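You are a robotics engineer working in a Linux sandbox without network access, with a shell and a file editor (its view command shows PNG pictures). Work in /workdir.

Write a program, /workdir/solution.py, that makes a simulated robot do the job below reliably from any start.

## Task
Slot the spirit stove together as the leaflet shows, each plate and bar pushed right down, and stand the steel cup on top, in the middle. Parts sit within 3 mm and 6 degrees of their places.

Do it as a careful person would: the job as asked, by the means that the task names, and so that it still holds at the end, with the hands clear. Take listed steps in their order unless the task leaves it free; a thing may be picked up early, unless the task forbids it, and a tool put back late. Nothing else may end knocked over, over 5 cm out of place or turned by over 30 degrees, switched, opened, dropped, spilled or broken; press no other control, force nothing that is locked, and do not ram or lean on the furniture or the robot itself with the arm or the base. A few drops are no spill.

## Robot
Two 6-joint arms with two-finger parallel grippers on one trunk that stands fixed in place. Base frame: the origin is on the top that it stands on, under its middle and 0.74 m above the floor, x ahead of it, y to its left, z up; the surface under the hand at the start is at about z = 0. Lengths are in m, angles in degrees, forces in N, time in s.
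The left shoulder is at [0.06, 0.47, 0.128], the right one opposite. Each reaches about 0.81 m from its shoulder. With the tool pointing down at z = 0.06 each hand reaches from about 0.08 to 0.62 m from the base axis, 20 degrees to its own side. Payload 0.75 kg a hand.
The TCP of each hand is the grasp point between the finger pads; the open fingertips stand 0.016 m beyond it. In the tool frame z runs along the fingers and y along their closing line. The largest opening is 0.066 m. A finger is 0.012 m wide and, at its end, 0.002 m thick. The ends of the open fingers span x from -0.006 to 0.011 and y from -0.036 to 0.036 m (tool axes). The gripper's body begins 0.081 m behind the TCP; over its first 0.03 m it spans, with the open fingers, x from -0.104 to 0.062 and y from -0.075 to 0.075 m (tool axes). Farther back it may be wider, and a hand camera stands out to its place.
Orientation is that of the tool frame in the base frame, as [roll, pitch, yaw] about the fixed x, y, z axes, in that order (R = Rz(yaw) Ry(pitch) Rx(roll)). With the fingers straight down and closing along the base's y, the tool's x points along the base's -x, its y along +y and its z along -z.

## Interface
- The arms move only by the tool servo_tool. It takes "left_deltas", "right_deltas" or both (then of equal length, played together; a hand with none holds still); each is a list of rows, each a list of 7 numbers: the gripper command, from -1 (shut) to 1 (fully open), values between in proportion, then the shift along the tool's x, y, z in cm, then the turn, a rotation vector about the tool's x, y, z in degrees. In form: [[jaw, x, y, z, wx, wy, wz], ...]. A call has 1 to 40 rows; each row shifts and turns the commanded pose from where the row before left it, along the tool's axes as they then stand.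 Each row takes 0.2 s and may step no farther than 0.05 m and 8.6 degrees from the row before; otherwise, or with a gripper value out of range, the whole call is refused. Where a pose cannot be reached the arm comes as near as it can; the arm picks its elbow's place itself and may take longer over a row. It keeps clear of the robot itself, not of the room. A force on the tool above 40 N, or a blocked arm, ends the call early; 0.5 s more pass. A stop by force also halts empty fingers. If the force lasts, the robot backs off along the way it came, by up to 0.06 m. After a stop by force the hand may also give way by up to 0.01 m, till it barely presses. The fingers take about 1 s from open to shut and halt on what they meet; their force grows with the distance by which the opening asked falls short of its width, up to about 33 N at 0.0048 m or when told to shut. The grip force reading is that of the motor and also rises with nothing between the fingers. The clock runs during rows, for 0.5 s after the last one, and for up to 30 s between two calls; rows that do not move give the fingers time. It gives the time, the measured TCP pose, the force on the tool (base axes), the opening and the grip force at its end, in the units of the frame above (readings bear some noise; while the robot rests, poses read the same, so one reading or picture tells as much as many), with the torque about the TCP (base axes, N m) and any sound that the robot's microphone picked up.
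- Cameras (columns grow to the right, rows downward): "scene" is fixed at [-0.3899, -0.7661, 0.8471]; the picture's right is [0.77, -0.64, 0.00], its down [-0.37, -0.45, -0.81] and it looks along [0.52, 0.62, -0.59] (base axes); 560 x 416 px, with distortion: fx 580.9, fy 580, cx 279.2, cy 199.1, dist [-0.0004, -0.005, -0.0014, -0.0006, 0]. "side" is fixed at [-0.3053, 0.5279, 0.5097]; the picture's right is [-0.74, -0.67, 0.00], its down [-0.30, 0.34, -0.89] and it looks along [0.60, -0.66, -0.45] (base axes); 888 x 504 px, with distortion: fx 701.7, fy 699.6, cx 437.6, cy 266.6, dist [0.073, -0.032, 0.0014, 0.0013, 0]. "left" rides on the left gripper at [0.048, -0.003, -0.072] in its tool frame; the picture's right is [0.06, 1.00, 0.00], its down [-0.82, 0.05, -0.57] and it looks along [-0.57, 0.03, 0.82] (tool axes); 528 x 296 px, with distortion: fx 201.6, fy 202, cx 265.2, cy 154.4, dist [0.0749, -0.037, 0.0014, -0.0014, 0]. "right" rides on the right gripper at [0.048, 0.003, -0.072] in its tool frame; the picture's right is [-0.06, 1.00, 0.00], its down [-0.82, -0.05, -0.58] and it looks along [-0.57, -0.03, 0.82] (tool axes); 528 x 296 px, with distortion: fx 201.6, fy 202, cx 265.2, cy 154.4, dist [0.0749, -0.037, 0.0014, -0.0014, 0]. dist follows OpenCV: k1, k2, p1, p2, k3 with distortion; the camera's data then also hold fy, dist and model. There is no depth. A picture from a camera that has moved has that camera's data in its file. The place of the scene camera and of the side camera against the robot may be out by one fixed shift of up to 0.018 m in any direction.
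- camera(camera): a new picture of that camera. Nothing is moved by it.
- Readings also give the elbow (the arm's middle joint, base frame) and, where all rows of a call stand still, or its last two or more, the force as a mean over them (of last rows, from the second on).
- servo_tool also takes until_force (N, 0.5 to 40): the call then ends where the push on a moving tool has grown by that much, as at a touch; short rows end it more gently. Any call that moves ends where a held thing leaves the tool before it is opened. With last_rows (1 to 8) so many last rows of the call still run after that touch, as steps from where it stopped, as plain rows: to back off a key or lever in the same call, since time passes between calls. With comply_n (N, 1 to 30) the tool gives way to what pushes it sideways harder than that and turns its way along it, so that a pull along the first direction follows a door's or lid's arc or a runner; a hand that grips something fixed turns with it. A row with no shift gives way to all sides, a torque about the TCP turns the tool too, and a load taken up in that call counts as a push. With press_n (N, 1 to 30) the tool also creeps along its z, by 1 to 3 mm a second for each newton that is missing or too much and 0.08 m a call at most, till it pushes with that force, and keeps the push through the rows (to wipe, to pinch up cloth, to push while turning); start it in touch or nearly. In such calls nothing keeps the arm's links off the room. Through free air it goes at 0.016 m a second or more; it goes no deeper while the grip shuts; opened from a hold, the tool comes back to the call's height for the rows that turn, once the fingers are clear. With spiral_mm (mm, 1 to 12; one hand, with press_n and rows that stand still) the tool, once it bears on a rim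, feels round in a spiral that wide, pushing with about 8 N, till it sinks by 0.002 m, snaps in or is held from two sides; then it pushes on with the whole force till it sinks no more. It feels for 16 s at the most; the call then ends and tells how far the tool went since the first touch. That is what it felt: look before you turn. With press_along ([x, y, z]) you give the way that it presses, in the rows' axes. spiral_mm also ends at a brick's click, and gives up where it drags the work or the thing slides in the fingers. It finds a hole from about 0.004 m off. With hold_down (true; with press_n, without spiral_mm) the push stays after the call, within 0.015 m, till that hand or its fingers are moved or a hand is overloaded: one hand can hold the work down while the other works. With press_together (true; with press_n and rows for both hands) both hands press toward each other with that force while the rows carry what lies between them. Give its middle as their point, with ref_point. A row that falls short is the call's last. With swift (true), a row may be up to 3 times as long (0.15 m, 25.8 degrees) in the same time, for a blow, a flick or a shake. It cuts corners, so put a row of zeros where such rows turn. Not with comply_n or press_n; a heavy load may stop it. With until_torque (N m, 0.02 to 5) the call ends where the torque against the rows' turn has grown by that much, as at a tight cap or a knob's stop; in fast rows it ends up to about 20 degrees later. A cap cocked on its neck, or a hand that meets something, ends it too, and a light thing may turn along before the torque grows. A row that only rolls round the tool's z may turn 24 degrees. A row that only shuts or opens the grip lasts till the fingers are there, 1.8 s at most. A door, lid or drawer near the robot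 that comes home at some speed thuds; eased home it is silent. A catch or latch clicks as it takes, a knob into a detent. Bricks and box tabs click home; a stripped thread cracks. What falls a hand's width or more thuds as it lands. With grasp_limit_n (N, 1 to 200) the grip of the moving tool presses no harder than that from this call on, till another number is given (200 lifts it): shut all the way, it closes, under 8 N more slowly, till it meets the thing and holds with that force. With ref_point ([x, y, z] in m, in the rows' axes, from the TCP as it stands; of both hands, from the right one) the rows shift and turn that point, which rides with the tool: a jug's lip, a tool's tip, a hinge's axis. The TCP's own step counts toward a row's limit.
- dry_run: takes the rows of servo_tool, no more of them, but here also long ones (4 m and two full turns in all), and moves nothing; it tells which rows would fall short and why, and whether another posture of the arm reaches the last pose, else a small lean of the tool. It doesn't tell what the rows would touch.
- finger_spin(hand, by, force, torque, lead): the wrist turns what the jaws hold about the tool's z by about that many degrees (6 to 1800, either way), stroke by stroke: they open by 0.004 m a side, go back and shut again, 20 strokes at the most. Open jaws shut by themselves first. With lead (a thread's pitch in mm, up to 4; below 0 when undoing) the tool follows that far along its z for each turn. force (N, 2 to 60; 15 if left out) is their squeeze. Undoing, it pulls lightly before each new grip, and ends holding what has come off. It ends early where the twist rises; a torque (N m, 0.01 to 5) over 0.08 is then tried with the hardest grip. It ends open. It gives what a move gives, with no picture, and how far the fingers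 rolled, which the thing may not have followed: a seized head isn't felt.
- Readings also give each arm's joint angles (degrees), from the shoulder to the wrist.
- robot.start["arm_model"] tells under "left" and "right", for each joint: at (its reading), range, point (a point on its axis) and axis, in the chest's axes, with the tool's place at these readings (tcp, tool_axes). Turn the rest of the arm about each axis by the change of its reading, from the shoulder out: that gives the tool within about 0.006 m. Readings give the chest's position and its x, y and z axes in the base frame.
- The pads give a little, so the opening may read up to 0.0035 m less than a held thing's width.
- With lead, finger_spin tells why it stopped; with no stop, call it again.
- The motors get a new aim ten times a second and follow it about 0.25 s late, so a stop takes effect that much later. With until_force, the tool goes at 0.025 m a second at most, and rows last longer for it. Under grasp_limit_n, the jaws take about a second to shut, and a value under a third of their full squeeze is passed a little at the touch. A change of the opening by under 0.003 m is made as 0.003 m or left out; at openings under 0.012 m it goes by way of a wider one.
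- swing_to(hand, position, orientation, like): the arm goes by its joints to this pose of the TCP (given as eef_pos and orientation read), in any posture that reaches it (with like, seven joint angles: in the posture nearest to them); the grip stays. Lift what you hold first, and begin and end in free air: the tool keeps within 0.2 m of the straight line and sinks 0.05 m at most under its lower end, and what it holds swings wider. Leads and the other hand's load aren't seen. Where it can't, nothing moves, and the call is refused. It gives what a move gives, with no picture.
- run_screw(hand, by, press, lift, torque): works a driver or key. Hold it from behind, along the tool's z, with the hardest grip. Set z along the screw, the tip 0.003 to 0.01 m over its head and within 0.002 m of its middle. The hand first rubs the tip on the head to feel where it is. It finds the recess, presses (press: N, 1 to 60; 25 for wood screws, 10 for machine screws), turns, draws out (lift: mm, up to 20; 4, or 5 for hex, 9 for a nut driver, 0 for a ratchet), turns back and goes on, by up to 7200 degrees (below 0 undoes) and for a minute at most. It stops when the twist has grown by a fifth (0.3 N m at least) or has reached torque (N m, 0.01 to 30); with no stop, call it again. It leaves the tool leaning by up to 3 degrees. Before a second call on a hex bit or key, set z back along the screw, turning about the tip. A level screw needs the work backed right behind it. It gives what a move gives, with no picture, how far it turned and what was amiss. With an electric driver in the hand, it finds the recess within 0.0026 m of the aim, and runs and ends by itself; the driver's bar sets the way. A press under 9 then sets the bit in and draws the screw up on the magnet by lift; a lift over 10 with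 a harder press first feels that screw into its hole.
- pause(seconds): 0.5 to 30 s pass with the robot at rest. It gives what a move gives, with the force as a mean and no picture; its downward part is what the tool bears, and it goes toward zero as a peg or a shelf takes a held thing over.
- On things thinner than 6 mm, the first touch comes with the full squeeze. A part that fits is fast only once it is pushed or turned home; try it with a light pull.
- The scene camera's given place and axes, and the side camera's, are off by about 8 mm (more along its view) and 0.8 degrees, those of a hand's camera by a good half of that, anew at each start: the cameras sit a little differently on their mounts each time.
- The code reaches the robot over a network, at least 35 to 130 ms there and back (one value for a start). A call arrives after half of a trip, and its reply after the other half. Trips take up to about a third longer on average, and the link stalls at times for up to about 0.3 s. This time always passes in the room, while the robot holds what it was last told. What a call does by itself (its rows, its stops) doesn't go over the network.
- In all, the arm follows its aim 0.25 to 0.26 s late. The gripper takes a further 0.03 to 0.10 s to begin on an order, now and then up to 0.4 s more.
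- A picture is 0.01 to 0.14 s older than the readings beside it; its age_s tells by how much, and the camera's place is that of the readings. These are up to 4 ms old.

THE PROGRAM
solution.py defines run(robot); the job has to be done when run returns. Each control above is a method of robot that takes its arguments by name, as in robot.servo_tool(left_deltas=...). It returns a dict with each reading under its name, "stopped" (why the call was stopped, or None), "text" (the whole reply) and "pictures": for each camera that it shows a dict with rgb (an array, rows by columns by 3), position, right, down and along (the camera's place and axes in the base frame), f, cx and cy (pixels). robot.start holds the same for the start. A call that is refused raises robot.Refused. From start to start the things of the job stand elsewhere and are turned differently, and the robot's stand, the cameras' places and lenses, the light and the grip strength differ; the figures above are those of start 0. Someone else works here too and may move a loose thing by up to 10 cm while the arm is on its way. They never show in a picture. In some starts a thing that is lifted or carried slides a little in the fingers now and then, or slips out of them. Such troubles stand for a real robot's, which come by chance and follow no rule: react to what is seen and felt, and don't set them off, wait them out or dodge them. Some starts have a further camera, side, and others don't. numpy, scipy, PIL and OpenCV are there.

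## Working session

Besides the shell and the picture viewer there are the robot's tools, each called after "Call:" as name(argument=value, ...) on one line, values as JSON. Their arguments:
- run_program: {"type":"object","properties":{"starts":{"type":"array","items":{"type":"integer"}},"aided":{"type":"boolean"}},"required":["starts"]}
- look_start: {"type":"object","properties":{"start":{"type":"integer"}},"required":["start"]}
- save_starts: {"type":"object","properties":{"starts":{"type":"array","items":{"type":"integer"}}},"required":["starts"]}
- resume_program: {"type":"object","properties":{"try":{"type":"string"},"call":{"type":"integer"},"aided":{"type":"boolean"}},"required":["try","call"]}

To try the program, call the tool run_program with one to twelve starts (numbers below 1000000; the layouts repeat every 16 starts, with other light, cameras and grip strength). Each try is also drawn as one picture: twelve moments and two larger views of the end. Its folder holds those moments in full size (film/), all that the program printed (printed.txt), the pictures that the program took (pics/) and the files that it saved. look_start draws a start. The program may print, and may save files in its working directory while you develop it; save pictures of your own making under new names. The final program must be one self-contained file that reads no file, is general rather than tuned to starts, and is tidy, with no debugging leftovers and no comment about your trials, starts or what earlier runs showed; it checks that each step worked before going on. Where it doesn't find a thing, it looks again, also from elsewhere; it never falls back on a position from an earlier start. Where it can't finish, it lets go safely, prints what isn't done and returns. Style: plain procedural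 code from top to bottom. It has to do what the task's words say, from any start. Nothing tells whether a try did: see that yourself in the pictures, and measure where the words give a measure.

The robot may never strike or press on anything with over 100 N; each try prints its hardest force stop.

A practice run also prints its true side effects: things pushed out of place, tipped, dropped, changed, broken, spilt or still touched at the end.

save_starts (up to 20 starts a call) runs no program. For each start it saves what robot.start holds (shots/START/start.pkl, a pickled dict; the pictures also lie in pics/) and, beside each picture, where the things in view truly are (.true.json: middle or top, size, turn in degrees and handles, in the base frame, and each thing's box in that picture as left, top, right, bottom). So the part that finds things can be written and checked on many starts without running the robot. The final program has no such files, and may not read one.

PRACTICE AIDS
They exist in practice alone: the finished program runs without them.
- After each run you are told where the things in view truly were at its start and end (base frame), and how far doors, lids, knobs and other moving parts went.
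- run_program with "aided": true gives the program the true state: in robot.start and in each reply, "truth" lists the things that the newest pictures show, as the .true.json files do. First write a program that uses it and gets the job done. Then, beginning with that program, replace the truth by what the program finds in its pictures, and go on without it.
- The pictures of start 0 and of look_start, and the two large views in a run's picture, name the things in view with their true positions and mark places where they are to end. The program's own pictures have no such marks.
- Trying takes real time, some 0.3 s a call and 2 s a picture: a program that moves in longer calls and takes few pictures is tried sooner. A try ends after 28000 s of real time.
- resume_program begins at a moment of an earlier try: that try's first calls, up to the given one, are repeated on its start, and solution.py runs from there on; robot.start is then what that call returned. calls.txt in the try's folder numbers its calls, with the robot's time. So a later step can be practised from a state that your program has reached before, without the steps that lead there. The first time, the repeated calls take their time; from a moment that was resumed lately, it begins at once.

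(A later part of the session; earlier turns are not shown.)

```bash
cd /workdir; cat src/a_*.py src/b_*.py
```

```text
"""Slots the spirit stove together and stands the cup on it.

The hand cameras find the things by colour and measure them by fitting edge models. A Kalman
filter joins these measurements into the places of the things and the errors of the two arms.
One hand carries each part while the other watches it go in. Lengths are in mm, angles in
radians, and poses are 4 x 4 matrices.
"""
import heapq

import cv2
import numpy as np
from numpy.linalg import inv, norm
from scipy.spatial.transform import Rotation

DEG = np.pi / 180
UP = np.array([0, 0, 1])
HANDS = ('left', 'right')
OTHER = {'left': 'right', 'right': 'left'}
BASES = ('pan', 'first rack', 'second rack')
LOOSE = BASES + ('burner', 'flame ring', 'cup')
ARMS = {}
THINGS = {}
STATE = {}
DICE = np.random.default_rng(0)


# ---------------------------------------------------------------- poses

def pose(x=0, y=0, z=0, yaw=0, pitch=0):
    c, s, cp, sp = np.cos(yaw), np.sin(yaw), np.cos(pitch), np.sin(pitch)
    return np.array([[c * cp, -s, c * sp, x], [s * cp, c, s * sp, y], [-sp, 0, cp, z], [0, 0, 0, 1]])


def displaced(twist):
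    """The pose for a rotation vector followed by a shift, six numbers in all."""
    T = pose(*twist[3:])
    T[:3, :3] = Rotation.from_rotvec(twist[:3]).as_matrix()
    return T


def rolled(degrees):
    return displaced([degrees * DEG, 0, 0, 0, 0, 0])


def raised(T, height):
    return pose(z=height) @ T


def yaw_of(T):
    return np.arctan2(T[1, 0], T[0, 0])


def twist_of(T):
    return np.r_[Rotation.from_matrix(T[:3, :3]).as_rotvec(), T[:3, 3]]


def adjoint(T):
    """Turns a small twist in the frame T into one in the frame that T is given in."""
    A = np.zeros((6, 6))
    A[:3, :3] = A[3:, 3:] = T[:3, :3]
    A[3:, :3] = np.cross(T[:3, 3], T[:3, :3].T).T
    return A


def about(T, cov):
    """A covariance given in the frame T, as one in the frame that T is given in."""
    return adjoint(T) @ cov @ adjoint(T).T


def moved(T, points):
    return points @ T[:3, :3].T + T[:3, 3]


def spread(turn, shift):
    """Covariance of a twist from its deviations in degrees and mm."""
    return np.diag(np.r_[np.ones(3) * turn * DEG, np.ones(3) * shift] ** 2)


# ---------------------------------------------------------------- shapes

def grid(xs, ys, zs):
    return np.stack(np.meshgrid(xs, ys, zs), -1).reshape(-1, 3).astype(float)


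def around(radius, z, count=40):
    a = np.arange(count) * 2 * np.pi / count
    return np.c_[radius * np.cos(a), radius * np.sin(a), np.full(count, z)]


def loop(points):
    return list(np.stack([points, np.roll(points, -1, 0)], 1))


def circles(*sizes):
    return [edge for radius, z in sizes for edge in loop(around(radius, z))]


def rectangle(x, y):
    return [(-x, -y), (x, -y), (x, y), (-x, y)]


def prism(outline, axis, low, high):
    a, b = (np.insert(np.array(outline, float), axis, end, 1) for end in (low, high))
    return loop(a) + loop(b) + list(np.stack([a, b], 1))


def make_shape(size, edges, boxes=(), tubes=(), marks=(), turns=2, grey=None):
    """A model: half length, half width and height; edges; solid boxes and tubes (inner and outer radius,
    foot, top); colour marks (colour, weight, points); in how many turns it looks alike; its grey part."""
    return dict(size=np.array(size, float), edges=np.array(edges, float), tubes=tubes, marks=marks, turns=turns,
                boxes=np.sort(np.array(boxes, float).reshape(-1, 2, 3), 1), grey=grey)


def channels(places, half, foot, top):
    """Edges and boxes of the pairs of chamfered rails that a plate stands between."""
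    edges, boxes = [], []
    for y in places:
        for s in (-1, 1):
            section = [(1.8, foot), (1.8, top - 2), (3.8, top), (6.9, top), (6.9, foot)]
            edges += prism([(y + s * a, z) for a, z in section], 0, -half, half)
            boxes += [[(-half, y + s * a, foot), (half, y + s * 6.9, z)] for a, z in section[1:3]]
    return edges, boxes


def pan_shape():
    edges, boxes = channels((-60, 60), 30, 6, 22)
    top = make_shape((0, 0, 0), [], boxes + [[(-71.15, -81.65, 13.7), (71.15, 81.65, 14.3)]])
    edges += prism(rectangle(71, 81.5), 2, 3.8, 14)
    edges += circles((32.8, 6), (32.8, 13), (30.8, 13), (28.7, 11), (28.7, 6))
    for inset, z in ((3, 14), (5, 12), (5, 6)):
        edges += loop(np.insert(rectangle(71 - inset, 81.5 - inset), 2, z, 1))
        for s in (-1, 1):
            boxes += [[(s * 71, -81.5, 4), (s * (71 - inset), 81.5, z)], [(-71, s * 81.5, 4), (71, s * (81.5 - inset), z)]]
    boxes += [[(-71, -81.5, 3.8), (71, 81.5, 6)]]
    along = np.linspace(-1, 1, 5)
    inside = np.r_[grid(along * 65, (-76, 76), 10), grid((-65, 65), along * 76, 10), grid((-40, 40), (-40, 0, 40), 10)]
    outside = np.r_[grid(along * 65, (-90, 90), 10), grid((-80, 80), along * 76, 10)]
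    return make_shape((71, 81.5, 16), edges, boxes, [(30.8, 32.8, 5, 13), (28.7, 32.8, 5, 11)],
                      [('dark', 1, inside), ('dark', -1, outside)], grey=top)


def rack_shape():
    edges, boxes = channels((-50, 0, 50), 54.8, 12, 21)
    return make_shape((55, 70, 21), edges + prism(rectangle(54.8, 69.8), 2, 0, 12), boxes + [[(-55, -70, 0), (55, 70, 12)]])


def plate_shape(half, height, colour, top, bottom, holes=()):
    """A plate 3 mm thick with chamfered cuts (middle, half width, depth) in its top and bottom."""
    def side(cuts):
        points = [(-half, 0)]
        for x, w, d in cuts:
            points += [(x - w - 2, 0), (x - w, 2), (x - w, d), (x + w, d), (x + w, 2), (x + w + 2, 0)]
        return points + [(half, 0)]

    outline = side(bottom) + [(x, height - z) for x, z in side(top)[::-1]]
    edges = prism(outline, 1, -1.5, 1.5)
    edges += [e for x, z in holes for y in (-1.5, 1.5) for e in loop(around(4, y, 10)[:, [0, 2, 1]] + (x, 0, z))]
    xs = sorted({round(x, 2) for x, z in outline})
    boxes = []
        low, high = (np.interp((a + b) / 2, *zip(*side(cuts))) for cuts in (bottom, top))
        boxes.append([(max(a - 0.2, -half), -1.5, low), (min(b + 0.2, half), 1.5, height - high)])
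    xs, zs = np.linspace(5 - half, half - 5, 8), (height - 2, height * 0.6)
    marks = [(colour, 1, grid(xs, 0, zs)), (colour, -0.4, grid((-half - 7, half + 7), 0, zs))]
    if colour == 'grey':
        marks = [(colour, 0.5, grid(xs, 0, height)), (colour, -0.25, grid(xs, (-9, 9), height))]
    if colour == 'dark':
        marks.append((colour, -0.5, grid(xs, (-15, 15), height / 2)))
    return make_shape((half, 1.5, height), edges, boxes, marks=marks)


def make_shapes():
    notch, cross = [(0, 2, 7)], [(0, 2, 13.7)]
    side = plate_shape(65, 76, 'green', [(-50, 2, 38.7), *notch, (50, 2, 38.7)], [],
                       [(x, z) for x in (-28, -14, 14, 28) for z in (32, 56)])
    return {
        'pan': pan_shape(), 'first rack': rack_shape(), 'second rack': rack_shape(),
        'first side plate': side, 'second side plate': side,
        'vent plate': plate_shape(75, 76, 'grey', notch, [(-60, 2, 38.5), (60, 2, 38.5)],
                                  [(x, z) for x in range(-36, 37, 18) for z in (22, 40)]),
        'door plate': plate_shape(75, 76, 'grey', notch, [(-60, 2, 38.5), (0, 28, 42), (60, 2, 38.5)]),
        'long bar': plate_shape(72, 26, 'red', cross, [(-60, 2, 7), (60, 2, 7)]),
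        'short bar': plate_shape(62, 26, 'dark', [], [(-50, 2, 7), *cross, (50, 2, 7)]),
        'burner': make_shape((28, 28, 38), circles((28, 0), (28, 27.8), (26, 30), (21, 30), (21, 37), (19.8, 38), (14, 38)),
                             tubes=[(0, 28, 0, 27.8), (0, 21, 30, 37), (0, 26, 27.8, 30), (0, 19.8, 37, 38)], turns=24,
                             marks=[('gold', 1, np.r_[around(22, 30, 10), around(10, 30, 4)]), ('gold', -1, around(42, 20, 12))]),
        'flame ring': make_shape((25.5, 25.5, 16), circles((25.5, 0), (25.5, 16), (22, 16), (22, 0)),
                                 tubes=[(22, 25.5, 0, 16)], turns=24,
                                 marks=[('grey', 1.5, around(23.7, 16, 24)), ('grey', -0.8, around(15, 16, 10)),
                                        ('grey', -0.8, around(33, 16, 16))]),
        'cup': make_shape((32, 32, 70), circles((31, 1), (30.5, 70), (30.5, 3)),
                          tubes=[(30.5, 32, 3, 70), (0, 31, 1, 3)], turns=24,
                          marks=[('grey', 1, np.r_[around(28, 70, 16), around(12, 70, 4)]), ('grey', -1, around(38, 70, 16))]),
    }


def finger_edges(width):
    """The outline of the two fingertips that the hand's own camera sees, in the tool frame."""
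    one = np.array([[(13.2, 9.7, -5.2), (9, 0.8, 15.6)], [(7, 0.03, 15.6), (-1, -0.1, 15.2)],
                    [(-1, -0.1, 15.2), (-10.4, 2.4, -11.2)]]) + (0, width / 2, 0)
    return np.r_[one, one * (1, -1, 1)]


def hand_shape(width):
    """Rough boxes round a gripper, for what it hides from the other hand's camera."""
    boxes = [[(-66, -78, -135), (64, 78, -78)], [(-106, -35, -150), (40, 35, -78)], [(-40, -40, -230), (40, 40, -130)]]
    for s in (-1, 1):
        for half, thick, z in ((9, 7, 17), (13, 13, 4), (18, 24, -12), (25, 40, -30)):
            boxes.append([(3 - half, s * (width / 2 - 1), -80), (3 + half, s * (width / 2 + thick), z)])
    return make_shape((0, 0, 0), [], boxes)


def hidden(shape, points, eye):
    """Which of the points the solid hides from the eye, all in the solid's frame."""
    d = eye - points
    d = np.where(np.abs(d) < 1e-6, 1e-6, d)
    a = (shape['boxes'][None, :, 0] + 0.15 - points[:, None]) / d[:, None]
    b = (shape['boxes'][None, :, 1] - 0.15 - points[:, None]) / d[:, None]
    out = (np.maximum(np.minimum(a, b).max(2), 0) < np.minimum(np.maximum(a, b).min(2), 1)).any(1)
    for inner, outer, foot, top in shape['tubes']:
        a, b = (foot + 0.15 - points[:, 2]) / d[:, 2], (top - 0.15 - points[:, 2]) / d[:, 2]
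        a, b = np.maximum(np.minimum(a, b), 0), np.minimum(np.maximum(a, b), 1)
        nearest = np.clip(-(points[:, :2] * d[:, :2]).sum(1) / (d[:, :2] ** 2).sum(1), a, b)
        at_a, at_b, least = (norm(points[:, :2] + t[:, None] * d[:, :2], axis=1) for t in (a, b, nearest))
        out |= (a < b) & (least < outer - 0.25) & (np.maximum(at_a, at_b) > inner + 0.15)
    return out


# ---------------------------------------------------------------- arms and what is known of them

AXES = (2, 1, 1, 2, 1, 2)
LEAST = np.array([-150, -98, 24, -110, 14, -167]) * DEG
MOST = np.array([150, 65, 168, 110, 121, 167]) * DEG


def arm_frames(hand, q):
    """The frames of waist, shoulder, elbow, forearm, wrist and tool for the joint angles q."""
    arm = ARMS[hand]
    upper, fore, tool = arm['lengths']
    frames = [pose(*arm['shoulder'], yaw=q[0])]
    for link in (pose(pitch=q[1] + arm['lean']), pose(z=upper, pitch=q[2] - arm['lean']),
                 pose(z=fore, yaw=q[3]), pose(pitch=q[4]), pose(z=tool, yaw=q[5])):
        frames.append(frames[-1] @ link)
    return np.array(frames)


def arm_joints(hand, T):
    """Joint angles for a tool pose, elbow up; the arm comes out straight if it is too far."""
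    arm = ARMS[hand]
    upper, fore, tool = arm['lengths']
    w = T[:3, 3] - tool * T[:3, 2] - arm['shoulder']
    bend = np.arccos(np.clip((w @ w - upper ** 2 - fore ** 2) / (2 * upper * fore), -1, 1))
    rise = np.arctan2(np.hypot(w[0], w[1]), w[2]) - np.arctan2(fore * np.sin(bend), upper + fore * np.cos(bend))
    waist = np.arctan2(w[1], w[0])
    R = pose(yaw=waist, pitch=rise + bend)[:3, :3].T @ T[:3, :3]
    return np.array([waist, rise - arm['lean'], bend + arm['lean'], np.arctan2(R[1, 2], R[0, 2]),
                     np.arccos(np.clip(R[2, 2], -1, 1)), np.arctan2(R[2, 1], -R[2, 0])])


def joint_screws(hand, q):
    """The twist of each joint, and the torque (N m) that the arm's weight puts on it."""
    frames = arm_frames(hand, q)
    axes, at = frames[range(6), :3, AXES], frames[:, :3, 3]
    lumps = np.array([at[2], at[3], 0.55 * at[3] + 0.45 * at[5]])
    levers = np.array([(lumps[first:] - at[j]).sum(0) for j, first in enumerate((0, 0, 1, 2, 2, 2))])
    weight = 0.009 * (axes[:, 1] * levers[:, 0] - axes[:, 0] * levers[:, 1])
    return np.c_[axes, np.cross(at, axes)].T, weight


def joint_errors(hand, q):
    """How far the joints truly stand from their readings: a fixed offset and a sag."""
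    error = ARMS[hand]['error']
    return error[:6] + error[6:] * joint_screws(hand, q)[1]


def readings_for(hand, T):
    """The joint readings at which the gripper truly has the pose T."""
    q = arm_joints(hand, T @ inv(THINGS[hand + ' gripper']['pose']))
    return q - joint_errors(hand, q)


def located(name, joints=None):
    """A thing's pose, and how it changes with the filter's numbers. Things ride on one another."""
    if name is None:
        return np.eye(4), np.zeros((6, len(STATE['cov'])))
    if name in HANDS:
        q = (joints or STATE['joints'])[name]
        screws, weight = joint_screws(name, q)
        change = located(None)[1]
        change[:, ARMS[name]['slot']] = np.c_[screws, screws * weight]
        return arm_frames(name, q + joint_errors(name, q))[-1], change
    thing = THINGS[name]
    T, change = located(thing['on'], joints)
    T = T @ thing['pose']
    change[:, thing['slot']] = adjoint(T)
    return T, change


def where(name, joints=None):
    return located(name, joints)[0]


def middle_of(name):
    return moved(where(name), THINGS[name]['shape']['size'] * (0, 0, 0.5))


def holder_of(name):
    return next((hand for hand in HANDS if THINGS[name]['on'] == hand + ' gripper'), None)


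def carried_by(name):
    return [other for other, thing in THINGS.items() if thing['on'] == name and thing['shape']]


def known(name):
    """Whether the thing, or what it rides on, has been found."""
    return name is None or name in HANDS or (THINGS[name]['pose'] is not None and known(THINGS[name]['on']))


def assign(name, on, T, cov):
    """Notes that a thing has the pose T on another, and forgets what was known of it before."""
    thing = THINGS[name]
    thing.update(on=on, pose=T)
    STATE['cov'][thing['slot']] = STATE['cov'][:, thing['slot']] = 0
    loosen(name, cov)


def reframe(name, turn):
    """Describes a thing in another of the frames in which it looks alike."""
    thing, carry = THINGS[name], adjoint(inv(turn))
    thing['pose'] = thing['pose'] @ turn
    STATE['cov'][thing['slot']] = carry @ STATE['cov'][thing['slot']]
    STATE['cov'][:, thing['slot']] = STATE['cov'][:, thing['slot']] @ carry.T


def loosen(name, cov):
    slot = THINGS[name]['slot']
    STATE['cov'][slot, slot] += cov


def learn(change, pull, info):
    """Kalman update with a measurement of a twist, given in information form."""
    cov = STATE['cov']
    gain = cov @ change.T @ inv(np.eye(6) + info @ change @ cov @ change.T)
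    cov = cov - gain @ info @ change @ cov
    STATE['cov'] = (cov + cov.T) / 2
    shift_belief(gain @ pull)


def shift_belief(step):
    for arm in ARMS.values():
        arm['error'] = arm['error'] + step[arm['slot']]
    for thing in THINGS.values():
        if thing['pose'] is not None:
            thing['pose'] = thing['pose'] @ displaced(step[thing['slot']])


def age_belief(joints):
    """What the arm model leaves unexplained at a gripper fades as the posture changes."""
    for hand, arm in ARMS.items():
        gripper = THINGS[hand + ' gripper']
        keep = 0.95 * np.exp(-norm(joints[hand] - arm['posture']) / (40 * DEG))
        arm['posture'] = joints[hand]
        gripper['pose'] = displaced(twist_of(gripper['pose']) * keep)
        STATE['cov'][gripper['slot']] *= keep
        STATE['cov'][:, gripper['slot']] *= keep
        loosen(hand + ' gripper', spread(0.2, 0.45) * (1 - keep ** 2))


def read_pose(reply, hand):
    T = pose(*np.array(reply[hand + '_eef_pos']) * 1000)
    T[:3, :3] = Rotation.from_euler('xyz', reply[hand + '_orientation'], degrees=True).as_matrix()
    return T


def note(reply):
    """Keeps the readings of a reply."""
    STATE['joints'] = {hand: arm_joints(hand, read_pose(reply, hand)) for hand in HANDS}
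    for hand, arm in ARMS.items():
        arm.update(width=reply[hand + '_width'] * 1000, push=reply[hand + '_force'][2])
    return reply


def set_up(robot):
    start = robot.start
    shapes = make_shapes()
    names = list(shapes) + [hand + part for hand in HANDS for part in (' gripper', ' camera')]
    STATE.update(robot=robot, cov=np.zeros((24 + 6 * len(names),) * 2), missing=[], upset=False, setbacks=0,
                 handle=np.zeros(120), extent=np.array([445, 330, 300]))
    for i, name in enumerate(names):
        THINGS[name] = dict(shape=shapes.get(name), on=None, pose=None, sides=[], astray=False,
                            slot=slice(24 + 6 * i, 30 + 6 * i))
    for i, hand in enumerate(HANDS):
        model = start['arm_model'][hand]
        chain = np.array([model['point'][1], model['point'][3], model['point'][5], model['tcp']]) * 1000
        links = np.diff(chain, axis=0)
        outward = np.cross(model['axis'][1], (0, 0, 1))
        slot = slice(12 * i, 12 * i + 12)
        ARMS[hand] = dict(shoulder=chain[0] + np.array(start['chest position']) * 1000, lengths=norm(links, axis=1),
                          lean=np.arctan2(links[0] @ outward, links[0, 2]) - model['at'][1] * DEG, slot=slot,
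                          error=np.zeros(12), way=np.zeros(6), lag=np.zeros(3), opening=66, posture=np.zeros(6))
        STATE['cov'][slot, slot] = np.diag((np.array([1, 1, 1, 2.2, 2.2, 2.2, 0, 0.2, 0.3, 1.5, 1.5, 0]) * DEG) ** 2)
        picture = start['pictures'][hand]
        u, _, v = np.linalg.svd(np.c_[picture['right'], picture['down'], picture['along']])
        camera = pose(*np.array(picture['position']) * 1000)
        camera[:3, :3] = u @ v
        assign(hand + ' gripper', hand, np.eye(4), spread(0.2, 0.45))
        assign(hand + ' camera', hand + ' gripper', inv(read_pose(start, hand)) @ camera, spread(0.45, np.array([3, 3, 6])))
    for rack, parts in (('first rack', ('long bar', 'first side plate', 'vent plate')),
                        ('second rack', ('short bar', 'door plate', 'second side plate'))):
        for part, y in zip(parts, (-50, 0, 50)):
            THINGS[part]['home'] = rack, pose(0, y, 12)
            assign(part, rack, pose(0, y, 12), spread(np.array([0.4, 0.1, 0.15]), np.array([0.7, 0.2, 0.1])))
    note(start)
```

```bash
cd /workdir; cat src/c_*.py
```

```text
# ---------------------------------------------------------------- measuring in pictures

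ON_TABLE = spread(np.array([0.08, 0.08, 40]), np.array([80, 80, 0.15]))
PUSHED = spread(np.array([0, 0, 2]), np.array([3.5, 3.5, 0]))
SHIFTED = spread(2, 2.5)
ENOUGH = 0.42


def project(shot, points):
    """Pixels of points given in the camera's frame."""
    z = np.maximum(points[..., 2], 1)
    x, y = points[..., 0] / z, points[..., 1] / z
    r = np.minimum(x * x + y * y, 2.6)
    k = shot['dist']
    scale = 1 + k[0] * r + k[1] * r * r
    return np.stack([shot['f'] * (x * scale + 2 * k[2] * x * y + k[3] * (r + 2 * x * x)) + shot['cx'],
                     shot['fy'] * (y * scale + k[2] * (r + 2 * y * y) + 2 * k[3] * x * y) + shot['cy']], -1)


def pick(image, pixels, border=cv2.BORDER_CONSTANT, blend=cv2.INTER_LINEAR):
    return cv2.remap(image, pixels.astype(np.float32), None, blend, borderMode=border)


def edge_samples(shot, shape, T, solids, gap):
    """Points every few pixels along the edges in view. T and the solids' poses are in the camera's frame."""
    eye = inv(T)[:3, 3]
    edges = [shape['edges']]
    for _, radius, foot, top in shape['tubes'][:2]:
        for s in (-1, 1):
            a = np.arctan2(eye[1], eye[0]) + s * np.arccos(radius / max(np.hypot(eye[0], eye[1]), radius))
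            edges.append([[(radius * np.cos(a), radius * np.sin(a), z) for z in (foot, top)]])
    edges = moved(T, np.concatenate(edges))
    run = edges[:, 1] - edges[:, 0]
    count = np.clip(np.round(norm(run, axis=1) * shot['f'] / norm(edges.mean(1), axis=1) / gap), 1, 80).astype(int)
    k = np.repeat(np.arange(len(edges)), count)
    step = run[k] / count[k, None]
    points = edges[k, 0] + step * (np.arange(len(k)) - np.repeat(np.cumsum(count) - count, count) + 0.5)[:, None]
    pixels = project(shot, points)
    along = project(shot, points + step / 2) - project(shot, points - step / 2)
    length = norm(along, axis=1)
    seen = (points[:, 2] > 15) & (length > 0.3) & (pick(shot['free'], pixels[None])[0] > 0.99)
    for solid, at in solids:
        back = inv(at)
        seen[seen] = ~hidden(solid, moved(back, points[seen]), back[:3, 3])
    points, length = points[seen], length[seen]
    normal = along[seen, ::-1] * (1, -1) / length[:, None]
    inward = np.full(len(points), np.nan)
    if shape['grey']:
        aside = np.c_[normal * points[:, 2:] / shot['f'], np.zeros(len(points))]
        before, after = (hidden(shape['grey'], moved(inv(T), 3 * (points + s * aside)), eye) for s in (-1, 1))
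        inward = after.astype(float) - before
    return points, pixels[seen], normal, length, inward


def picture_edges(shot, pixels, normal, inward, reach):
    """Places and strengths of the picture's edges along each sample's normal, every half pixel.
    On the pan's outline they count only where wood gives way to grey, which shadows do not."""
    d = np.arange(-reach - 1.5, reach + 1.6, 0.5)
    line = pixels[:, None] + d[None, :, None] * normal[:, None]
    aside = normal[:, None, ::-1] * (1, -1)
    colour = sum(pick(shot['image'], line + s * aside, cv2.BORDER_REPLICATE, cv2.INTER_CUBIC) for s in (-1, 0, 1)) / 3
    colour = np.maximum(colour, 0)
    slope = norm(colour[:, 2:] - colour[:, :-2], axis=2)
    a, b, c = slope[:, 1:-3], slope[:, 2:-2], slope[:, 3:-1]
    peak = (b > a) & (b >= c)
    place = d[3:-3] + 0.25 * (a - c) / np.minimum(a - 2 * b + c, -1e-6) * peak
    strength = peak * b * b / (b * b + 0.64 * (colour[:, 3:-3].mean(2) + 4))
    grey = np.log((colour[..., 2] + 10) / (colour[..., 0] + 10)) / 0.4
    jump = grey[:, 6:] - grey[:, :-6]
    outline, inner = np.abs(inward) == 1, inward == 0
    strength[outline] *= 0.1 + 1.4 * np.clip(jump[outline] * inward[outline, None], 0, 1)
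    strength[inner] *= 0.15 + 0.85 * np.exp(-(jump[inner] / 0.7) ** 2)
    return place, strength


def nearest_edges(place, strength, reach, blur):
    """For every offset of each sample: the place and weight of the picture edge that it would take."""
    d = np.arange(-reach, reach + 0.1, 0.5)
    taken, weight = place.copy(), np.zeros_like(strength)
    most = min(int(6 * blur), len(d) - 1)
    for k in range(-most, most + 1):
        source, target = slice(max(k, 0), len(d) + min(k, 0)), slice(max(-k, 0), len(d) + min(-k, 0))
        offer = strength[:, source] * np.exp(-0.5 * ((place[:, source] - d[target]) / blur) ** 2)
        taken[:, target] = np.where(offer > weight[:, target], place[:, source], taken[:, target])
        weight[:, target] = np.maximum(offer, weight[:, target])
    weight[:, [0, -1]] = 0
    return taken, weight


def common_error(T, middle, radius):
    """Covariance of the pose error left when all edges of a patch of that radius in pixels are off alike."""
    cov = spread(0.15 / radius / DEG, norm(middle) / 2000)
    cov[3:, 3:] += np.outer(middle, middle) * (0.2 / radius) ** 2
    return about(inv(T) @ pose(*middle), cov)


def fit_edges(shot, members, T0, cov, solids=()):
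    """Fits a rigid group of shapes to the picture from many starts round the pose T0.
    Gives the twist from T0, its information, the share of edge found and the length in view."""
    rng = np.random.default_rng(0)
    size, axes = np.linalg.eigh(cov)
    root = axes * np.sqrt(np.maximum(size, 1e-12))
    x = np.zeros(6)
    for stage in range(3):
        T = T0 @ displaced(root @ x)
        placed = [(shape, T @ local) for shape, local in members]
        samples = [edge_samples(shot, shape, at, placed + list(solids), 4 if stage < 2 else 3) for shape, at in placed]
        points, pixels, normal, length, inward = (np.concatenate(column) for column in zip(*samples))
        if length.sum() < 40:
            return dict(twist=np.zeros(6), info=np.zeros((6, 6)), bias=np.zeros((6, 6)), share=0, length=0)
        push = np.stack([((project(shot, points + e) - pixels) * normal).sum(1) * 20 for e in np.eye(3) / 20], 1)
        by_twist = np.c_[np.cross(points, push), push] @ adjoint(T)
        slope = by_twist @ root
        doubt = np.percentile(norm(slope, axis=1), 85)
        if stage == 0:
            starts = np.r_[[x], rng.normal(size=(300, 6)) * 1.2]
            reach, blurs = int(np.clip(3 * doubt + 3, 6, 40)), [b for b in (6, 3.5) if b < doubt] + [2, 1.2, 0.8]
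        elif stage == 1:
            near = inv(np.eye(6) + slope.T @ slope / len(slope) * 6 / min(doubt, 3) ** 2)
            starts, reach, blurs = np.r_[[x], rng.multivariate_normal(x, near, 120)], 8, [1.2, 0.8]
        else:
            starts, reach, blurs = x[None], 3, [0.8, 0.7]
        place, strength = picture_edges(shot, pixels, normal, inward, reach)
        each = np.arange(len(slope))
        squares = (slope[:, :, None] * slope[:, None]).reshape(-1, 36)
        for blur in blurs:
            taken, weight = nearest_edges(place, strength * length[:, None] / 12, reach, blur)
            for _ in range(3):
                k = np.clip((((starts - x) @ slope.T + reach) * 2 + 0.5).astype(int), 0, 4 * reach)
                w = weight[each, k] / (0.6 * blur) ** 2
                pull = (w * (taken[each, k] + slope @ x)) @ slope
                starts = np.linalg.solve((w @ squares).reshape(-1, 6, 6) + np.eye(6), pull[..., None])[..., 0]
            order = np.argsort(0.5 * (starts ** 2).sum(1) - w.sum(1) * blur ** 2)
            starts, w = starts[order[:max(len(starts) // 2, 1)]], w[order[0]]
        x = starts[0]
    return dict(twist=root @ x, info=(by_twist * w[:, None]).T @ by_twist, length=length.sum(),
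                bias=common_error(T, points.mean(0), norm(pixels.std(0))), share=w.sum() * 0.42 ** 2 * 12 / length.sum())


def free_view(shot):
    """1 where the picture is not taken up by the hand's own fingers."""
    rows, columns = shot['rgb'].shape[:2]
    free = np.zeros((rows, columns), np.uint8)
    free[3:-3, 3:-3] = 1
    if shot['widths']:
        tips = project(shot, moved(inv(THINGS[shot['hand'] + ' camera']['pose']), finger_edges(shot['widths'][shot['hand']])))
        for (back, corner), _, (heel, pad) in tips.reshape(2, 3, 2, 2):
            knee = corner + 2.2 * (back - corner)
            out = np.array([np.sign(back[0] - corner[0]) * columns, 0])
            foot = heel + 5 * (pad - heel)
            cv2.fillPoly(free, [np.array([heel, corner, knee, knee + out, foot + out, foot]).round().astype(np.int32)], 0)
        free = cv2.erode(free, np.ones((7, 7)))
    return free.astype(np.float32)


def find_fingers(shots):
    """The fingertips stand still in a hand's pictures, and tell how its camera truly sits on the gripper."""
    shot = dict(shots[0], image=np.mean([shot['image'] for shot in shots], axis=0), free=free_view(dict(shots[0], widths=None)))
    camera = THINGS[shot['hand'] + ' camera']
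    change = located(None)[1]
    change[:, camera['slot']] = -adjoint(camera['pose'])
    cov = change @ STATE['cov'] @ change.T + spread(0.1, 0.5)
    fingers = [(make_shape((0, 0, 0), finger_edges(shot['widths'][shot['hand']])), np.eye(4))]
    fits = [(fit_edges(shot, fingers, inv(camera['pose']) @ pose(*shift), cov), shift)
            for shift in grid((-5, 0, 5), (-6, 0, 6), (-7, 0, 7))]
    fit, shift = max(fits, key=lambda entry: entry[0]['share'] - norm(entry[1]) / 500)
    if fit['share'] < 0.7:
        return False
    learn(change, 2 * (fit['info'] @ (fit['twist'] + np.r_[0, 0, 0, shift]) + inv(cov) @ fit['twist']), 2 * fit['info'])
    for shot in shots:
        shot['free'] = free_view(shot)
    return True


def make_shot(hand, picture):
    shot = dict(picture, hand=hand, joints=STATE['joints'], widths={h: ARMS[h]['width'] for h in HANDS},
                image=cv2.GaussianBlur(picture['rgb'].astype(np.float32), (0, 0), 0.5))
    shot['free'] = free_view(shot)
    return shot


def expected(shot, name):
    """Where a thing should be in the camera's frame, and how that changes with the filter's numbers."""
    camera, camera_change = located(shot['hand'] + ' camera', shot['joints'])
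    T, change = located(name, shot['joints'])
    return inv(camera) @ T, adjoint(inv(T)) @ (change - camera_change)


def solids_in(shot):
    """Shape and pose in the camera's frame of the known things and of the other gripper, by name."""
    other, joints = OTHER[shot['hand']], shot['joints']
    back = inv(where(shot['hand'] + ' camera', joints))
    shapes = {name: thing['shape'] for name, thing in THINGS.items() if thing['shape'] and known(name)}
    shapes[other + ' gripper'] = hand_shape(shot['widths'][other])
    return {name: (shape, back @ where(name, joints)) for name, shape in shapes.items()}


def fit_thing(shot, name, slack, trust=0):
    """Fits a thing, with all that rides on it, allowing it that much slack from where it should be."""
    T, change = expected(shot, name)
    cov = change @ STATE['cov'] @ change.T
    search = inv(cov + slack) + trust
    solids = solids_in(shot)
    members = [(shape, inv(T) @ at) for shape, at in map(solids.pop, [name] + carried_by(name))]
    fit = fit_edges(shot, members, T, inv(search), solids.values())
    damping = inv(np.eye(6) + fit['info'] @ fit['bias'])
    twist, info, slope = fit['twist'], damping @ fit['info'], damping @ search @ fit['twist']
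    unmoved = inv(inv(cov) + info) @ (info @ twist + slope)
    surprise = (unmoved - twist) @ info @ (unmoved - twist) + unmoved @ inv(cov) @ unmoved
    return dict(fit, shot=shot, name=name, seen=T @ displaced(twist), info=info, slope=slope, surprise=surprise)


def absorb(fit, weight=1):
    T, change = expected(fit['shot'], fit['name'])
    learn(change, weight * (fit['info'] @ twist_of(inv(T) @ fit['seen']) + fit['slope']), weight * fit['info'])


def best_fit(shot, name, slack):
    """Fits a thing ever farther from where it should be; a farther fit has to be clearly the better one."""
    best = fit_thing(shot, name, slack / 16)
    for scale in (1, 10):
        fit = fit_thing(shot, name, slack * scale)
        if fit['share'] > best['share'] + 0.04 and fit['length'] > 0.6 * best['length']:
            best = fit
    return best


def measure(shot, name, slack):
    """Measures a thing near where it should be. False if the picture does not show it there."""
    fit = best_fit(shot, name, slack)
    if fit['share'] < ENOUGH:
        return False
    if fit['surprise'] > 18:
        twist = fit['twist'] * (np.diag(slack) > 0)
        loosen(name, slack / 4 + np.outer(twist, twist))
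    absorb(fit)
    return True


# ---------------------------------------------------------------- finding things by colour

CELL, RIM = 3, 42
TABLE_X, TABLE_Y = np.arange(0, 660, CELL), np.arange(-540, 690, CELL)


def table_view(shot, image, z):
    """An image laid out on the level plane at height z."""
    camera = where(shot['hand'] + ' camera', shot['joints'])
    points = moved(inv(camera), np.stack(np.meshgrid(TABLE_X, TABLE_Y, [z], indexing='ij'), -1)[:, :, 0])
    return pick(image, np.where(points[..., 2:] > 15, project(shot, points), -9))


def colour_maps(shot):
    """How much each pixel has of the things' colours, judged against the wood of the table."""
    light = np.log(cv2.GaussianBlur(shot['image'], (0, 0), 0.5) + 6)
    wood = table_view(shot, shot['free'], 0) > 0.99
    wood &= (TABLE_X[:, None] > 60) & (TABLE_X[:, None] < 500)
    light = light - np.median(table_view(shot, light, 0)[wood], axis=0)
    blue, green = light[..., 2] - light[..., 0], light[..., 1] - light[..., 0]
    shade = -light.mean(2)
    dark = np.minimum(blue, shade) / 0.35
    maps = dict(grey=blue / 0.45, dark=dark, black=np.maximum(dark, (shade - 0.55) / 0.4), red=(-green - 0.15) / 0.3,
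                green=np.minimum(green / 0.1, (green - 0.5 * blue - 0.09) / 0.13),
                gold=np.minimum((-blue - 0.25) / 0.3, (green + 0.35) / 0.15))
    return {colour: (np.clip(value, 0, 1) * shot['free']).astype(np.float32) for colour, value in maps.items()}


def likely_places(shot, name, allowed):
    """The best few (score, pose) for a thing in the allowed cells of the table. Each of its colours has to be there."""
    maps = colour_maps(shot)
    marks = list(THINGS[name]['shape']['marks'])
    for part in carried_by(name):
        marks += [(colour, weight, moved(THINGS[part]['pose'], points)) for colour, weight, points in THINGS[part]['shape']['marks']]
    layers = {key: np.pad(table_view(shot, maps[key[0]], key[1]), RIM)
              for key in {(colour, round(p[2])) for colour, _, points in marks for p in points}}
    full = {colour: sum(max(weight, 0) for c, weight, _ in marks if c == colour) for colour, _, _ in marks}
    rows, columns = allowed.shape
    best, best_yaw = np.zeros(allowed.shape), np.zeros(allowed.shape)
    for yaw in [0] if THINGS[name]['shape']['turns'] > 2 else np.arange(0, 360, 6) * DEG:
        sums = {colour: np.zeros(allowed.shape, np.float32) for colour in full}
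        for colour, weight, points in marks:
            for x, y, z in moved(pose(yaw=yaw), points):
                i, j = RIM + round(x / CELL), RIM + round(y / CELL)
                sums[colour] += layers[colour, round(z)][i:i + rows, j:j + columns] * np.float32(weight / len(points) / full[colour])
        score = allowed * np.exp(sum(np.log(np.maximum(sums[c], 0.05)) * full[c] for c in full) / sum(full.values()))
        best_yaw[score > best] = yaw
        best = np.maximum(best, score)
    places = []
    for _ in range(3):
        i, j = np.unravel_index(best.argmax(), best.shape)
        places.append((best[i, j], pose(TABLE_X[i], TABLE_Y[j], 0, best_yaw[i, j])))
        best[max(i - 8, 0):i + 9, max(j - 8, 0):j + 9] = 0
    return places


def open_cells(name):
    """The cells of the table where a thing can be: clear of the others, and not far from where it last was."""
    def distance(point):
        return np.hypot(TABLE_X[:, None] - point[0], TABLE_Y - point[1])

    allowed = distance(where(name)[:2, 3]) < 160 if known(name) else distance((0, 0)) > 100
    for arm in ARMS.values():
        allowed &= distance(arm['shoulder']) > 90
    for other in carried_by(None):
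        if other != name and known(other):
            allowed &= distance(where(other)[:2, 3]) > 0.85 * sum(THINGS[n]['shape']['size'][0] for n in (name, other))
    return allowed


def detect(shots, name):
    """Looks for a thing on the table in these pictures, and notes its place if it is there."""
    thing, before, allowed = THINGS[name], dict(THINGS[name]), open_cells(name)
    places = [(score, T, shot) for shot in shots for score, T in likely_places(shot, name, allowed) if score > 0.18]
    cov, found = STATE['cov'].copy(), []
    for score, T, shot in sorted(places, key=lambda place: -place[0])[:6]:
        assign(name, None, T, ON_TABLE)
        ray = (inv(T) @ where(shot['hand'] + ' camera', shot['joints']))[:3, 3]
        trust = np.diag([0, 0, (4 * DEG) ** -2, 0, 0, 0])
        trust[3:, 3:] = (np.eye(3) - np.outer(ray, ray) / (ray @ ray)) / 5 ** 2
        fit = fit_thing(shot, name, 0, trust)
        if fit['share'] > ENOUGH:
            found.append((score * fit['share'] * fit['length'] ** 0.25, T, fit))
    if not found:
        thing.update(before)
        STATE['cov'] = cov
        return False
    _, T, fit = max(found, key=lambda entry: entry[0])
    assign(name, None, T, ON_TABLE)
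    thing['astray'] = False
    age_belief(fit['shot']['joints'])
    absorb(fit)
    if name == 'cup':
        STATE['handle'] = sum(map(handle_votes, shots))
    STATE['extent'] = np.maximum(STATE['extent'], T[(0, 1, 1), 3] * (1, 1, -1))
    return True


def unexplained(shot, name):
    """What a picture holds beyond the known things, the robot and the room behind, in three layers: for or against
    this thing's colour, and the strength of edges times the cosine and the sine of twice their direction."""
    def covers(points):
        points = project(shot, points[points[:, 2] > 15]).astype(np.int32)
        area = np.zeros_like(hue)
        return cv2.dilate(cv2.fillConvexPoly(area, cv2.convexHull(points), 1) if len(points) else area, np.ones((5, 5))) > 0

    colour, maps = THINGS[name]['shape']['marks'][0][0], colour_maps(shot)
    hue = 0.35 * maps[colour] - 0.05 if colour == 'grey' else maps[colour.replace('dark', 'black')] - 0.5
    dx, dy = (cv2.Sobel(shot['image'], cv2.CV_32F, *axis, scale=0.25) for axis in ((1, 0), (0, 1)))
    edges = np.dstack([(dy * dy - dx * dx).sum(2), -2 * (dx * dy).sum(2)])
    edges /= ((dx * dx + dy * dy).sum(2) + 2 * (shot['image'].mean(2) + 4))[..., None]
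    solids = solids_in(shot)
    del solids[name]
    for shape, at in solids.values():
        if len(shape['edges']):
            area = covers(moved(at, shape['edges'][:, 0]))
            alike_in_colour = shape['marks'] and colour in ('dark', 'grey', shape['marks'][0][0])
            hue[area] = 0 if alike_in_colour else np.maximum(hue[area], 0 if shape['marks'] else -0.2)
            _, pixels, normals, _, _ = edge_samples(shot, shape, at, solids.values(), 2)
            for (x, y), (a, b) in zip(pixels.round().astype(int), normals):
                patch, way = edges[y - 2:y + 3, x - 2:x + 3], np.array([b * b - a * a, -2 * a * b])
                patch -= np.maximum(patch @ way, 0)[..., None] * way
    back = inv(where(shot['hand'] + ' camera', shot['joints']))
    beyond = covers(moved(back, grid(STATE['extent'][0] + np.arange(70, 900, 10), range(-900, 900, 10), 0)))
    for foot in [np.zeros(3)] + [arm['shoulder'] * (1, 1, 0) for arm in ARMS.values()]:
        beyond |= covers(moved(back, foot + np.concatenate([around(75, z) for z in range(0, 200, 20)])))
    return np.dstack([hue, edges]) * (shot['free'] * ~beyond)[..., None]


def outline_points(shape):
    """Points spread evenly along a shape's edges, and the direction of the edge at each."""
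    run = shape['edges'][:, 1] - shape['edges'][:, 0]
    ends = np.cumsum(norm(run, axis=1))
    along = np.linspace(0, ends[-1], 160, endpoint=False)
    k = np.searchsorted(ends, along)
    ways = run[k] / norm(run[k], axis=1)[:, None]
    return shape['edges'][k, 1] - ways * (ends[k] - along)[:, None], ways


def search(shots, name, near):
    """Looks for a part that may lie anyhow near a point: climbs from many poses to where the pictures hold
    most of its colour and its edges. Notes the best pose, and gives its score."""
    shape = THINGS[name]['shape']
    centre = shape['size'] * (0, 0, 0.5)
    body = DICE.uniform(shape['size'] * (-1, -1, 0), shape['size'], (4000, 3))
    body = body[hidden(shape, body, body + 0.01)][:60]
    rim, ways = outline_points(shape)
    sides = Rotation.from_quat(DICE.normal(size=(300, 4))).apply((0, 0, 1))
    in_sight = np.array([~hidden(shape, rim, centre + 250 * side) for side in sides])
    points = np.r_[body, rim, rim + ways] - centre
    views = [(shot, where(shot['hand'] + ' camera', shot['joints']), unexplained(shot, name)) for shot in shots]
    count = 12000
    angles = np.c_[DICE.integers(4, size=count) * 90 + DICE.normal(0, 25, count) * (DICE.random(count) < 0.6),
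                   DICE.normal(0, 20, count) * DICE.random(count) ** 2, DICE.uniform(0, 360, count)]
    turns = Rotation.from_euler('xyz', angles, degrees=True).as_matrix()
    places = np.c_[DICE.normal(near[:2], 55, (count, 2)), DICE.uniform(0, 60, count)]
    for step in 0.89 ** np.arange(28):
        cloud = points @ turns.transpose(0, 2, 1)
        places[:, 2] = np.maximum(places[:, 2], -cloud[..., 2].min(1))
        cloud = (cloud + places[:, None]).astype(np.float32)
        score = turns[:, 2, 2] / 35 - cloud[..., 2].min(1) / 600 - norm(places[:, :2] - near[:2], axis=1) / 2000
        for shot, camera, layers in views:
            pixels = project(shot, moved(inv(camera).astype(np.float32), cloud))
            found = pick(cv2.GaussianBlur(layers, (0, 0), 1 + 5 * step), pixels[:, :-len(rim)])
            a, b = np.moveaxis(pixels[:, -len(rim):] - pixels[:, len(body):-len(rim)], 2, 0)
            match = (found[:, len(body):, 1] * (a * a - b * b) + found[:, len(body):, 2] * 2 * a * b) / (a * a + b * b + 0.05)
            seen = in_sight[(((camera[:3, 3] - places)[:, None] @ turns)[:, 0] @ sides.T).argmax(1)]
            score += (found[:, :len(body), 0].mean(1) + (seen * (match * (1.6 + 5 * step) - 0.1)).mean(1)) / len(views)
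        best = np.arange(count) if step == 1 else score.reshape(-1, 12).argmax(1) + np.arange(0, len(score), 12)
        best = best[np.argsort(-score[best])][:int(30 + 250 * step)]
        leap = DICE.normal(size=(len(best), 12, 6)) * step * DICE.random((len(best), 12, 1)) * (np.arange(12) > 1)[:, None]
        turns = Rotation.from_rotvec(leap[..., :3].reshape(-1, 3) / 2).as_matrix() @ np.repeat(turns[best], 12, 0)
        turns[1::12] *= (1, -1, -1)
        places = (places[best, None] + leap[..., 3:] * 22).reshape(-1, 3)
    T = pose(*places[0])
    T[:3, :3] = turns[0]
    assign(name, None, T @ pose(*-centre), about(pose(*centre), spread(3, 2.5)))
    return score.max()


def handle_votes(shot):
    """For every third degree round the cup, how much that direction looks like the top of the handle."""
    grey = colour_maps(shot)['grey']
    camera = inv(where(shot['hand'] + ' camera', shot['joints']))
    middle, votes = where('cup')[:2, 3], []
    for direction in np.arange(0, 360, 3) * DEG:
        at = camera @ pose(*middle, yaw=direction)
        left, bar, right = (pick(grey, project(shot, moved(at, grid(range(37, 53, 3), y, 62)))[None]) for y in (-7, 0, 7))
        votes.append(np.mean(np.maximum(bar - np.maximum(left, right), 0)))
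    return np.array(votes)


def handle_direction():
    return STATE['handle'].argmax() * 3 * DEG
```

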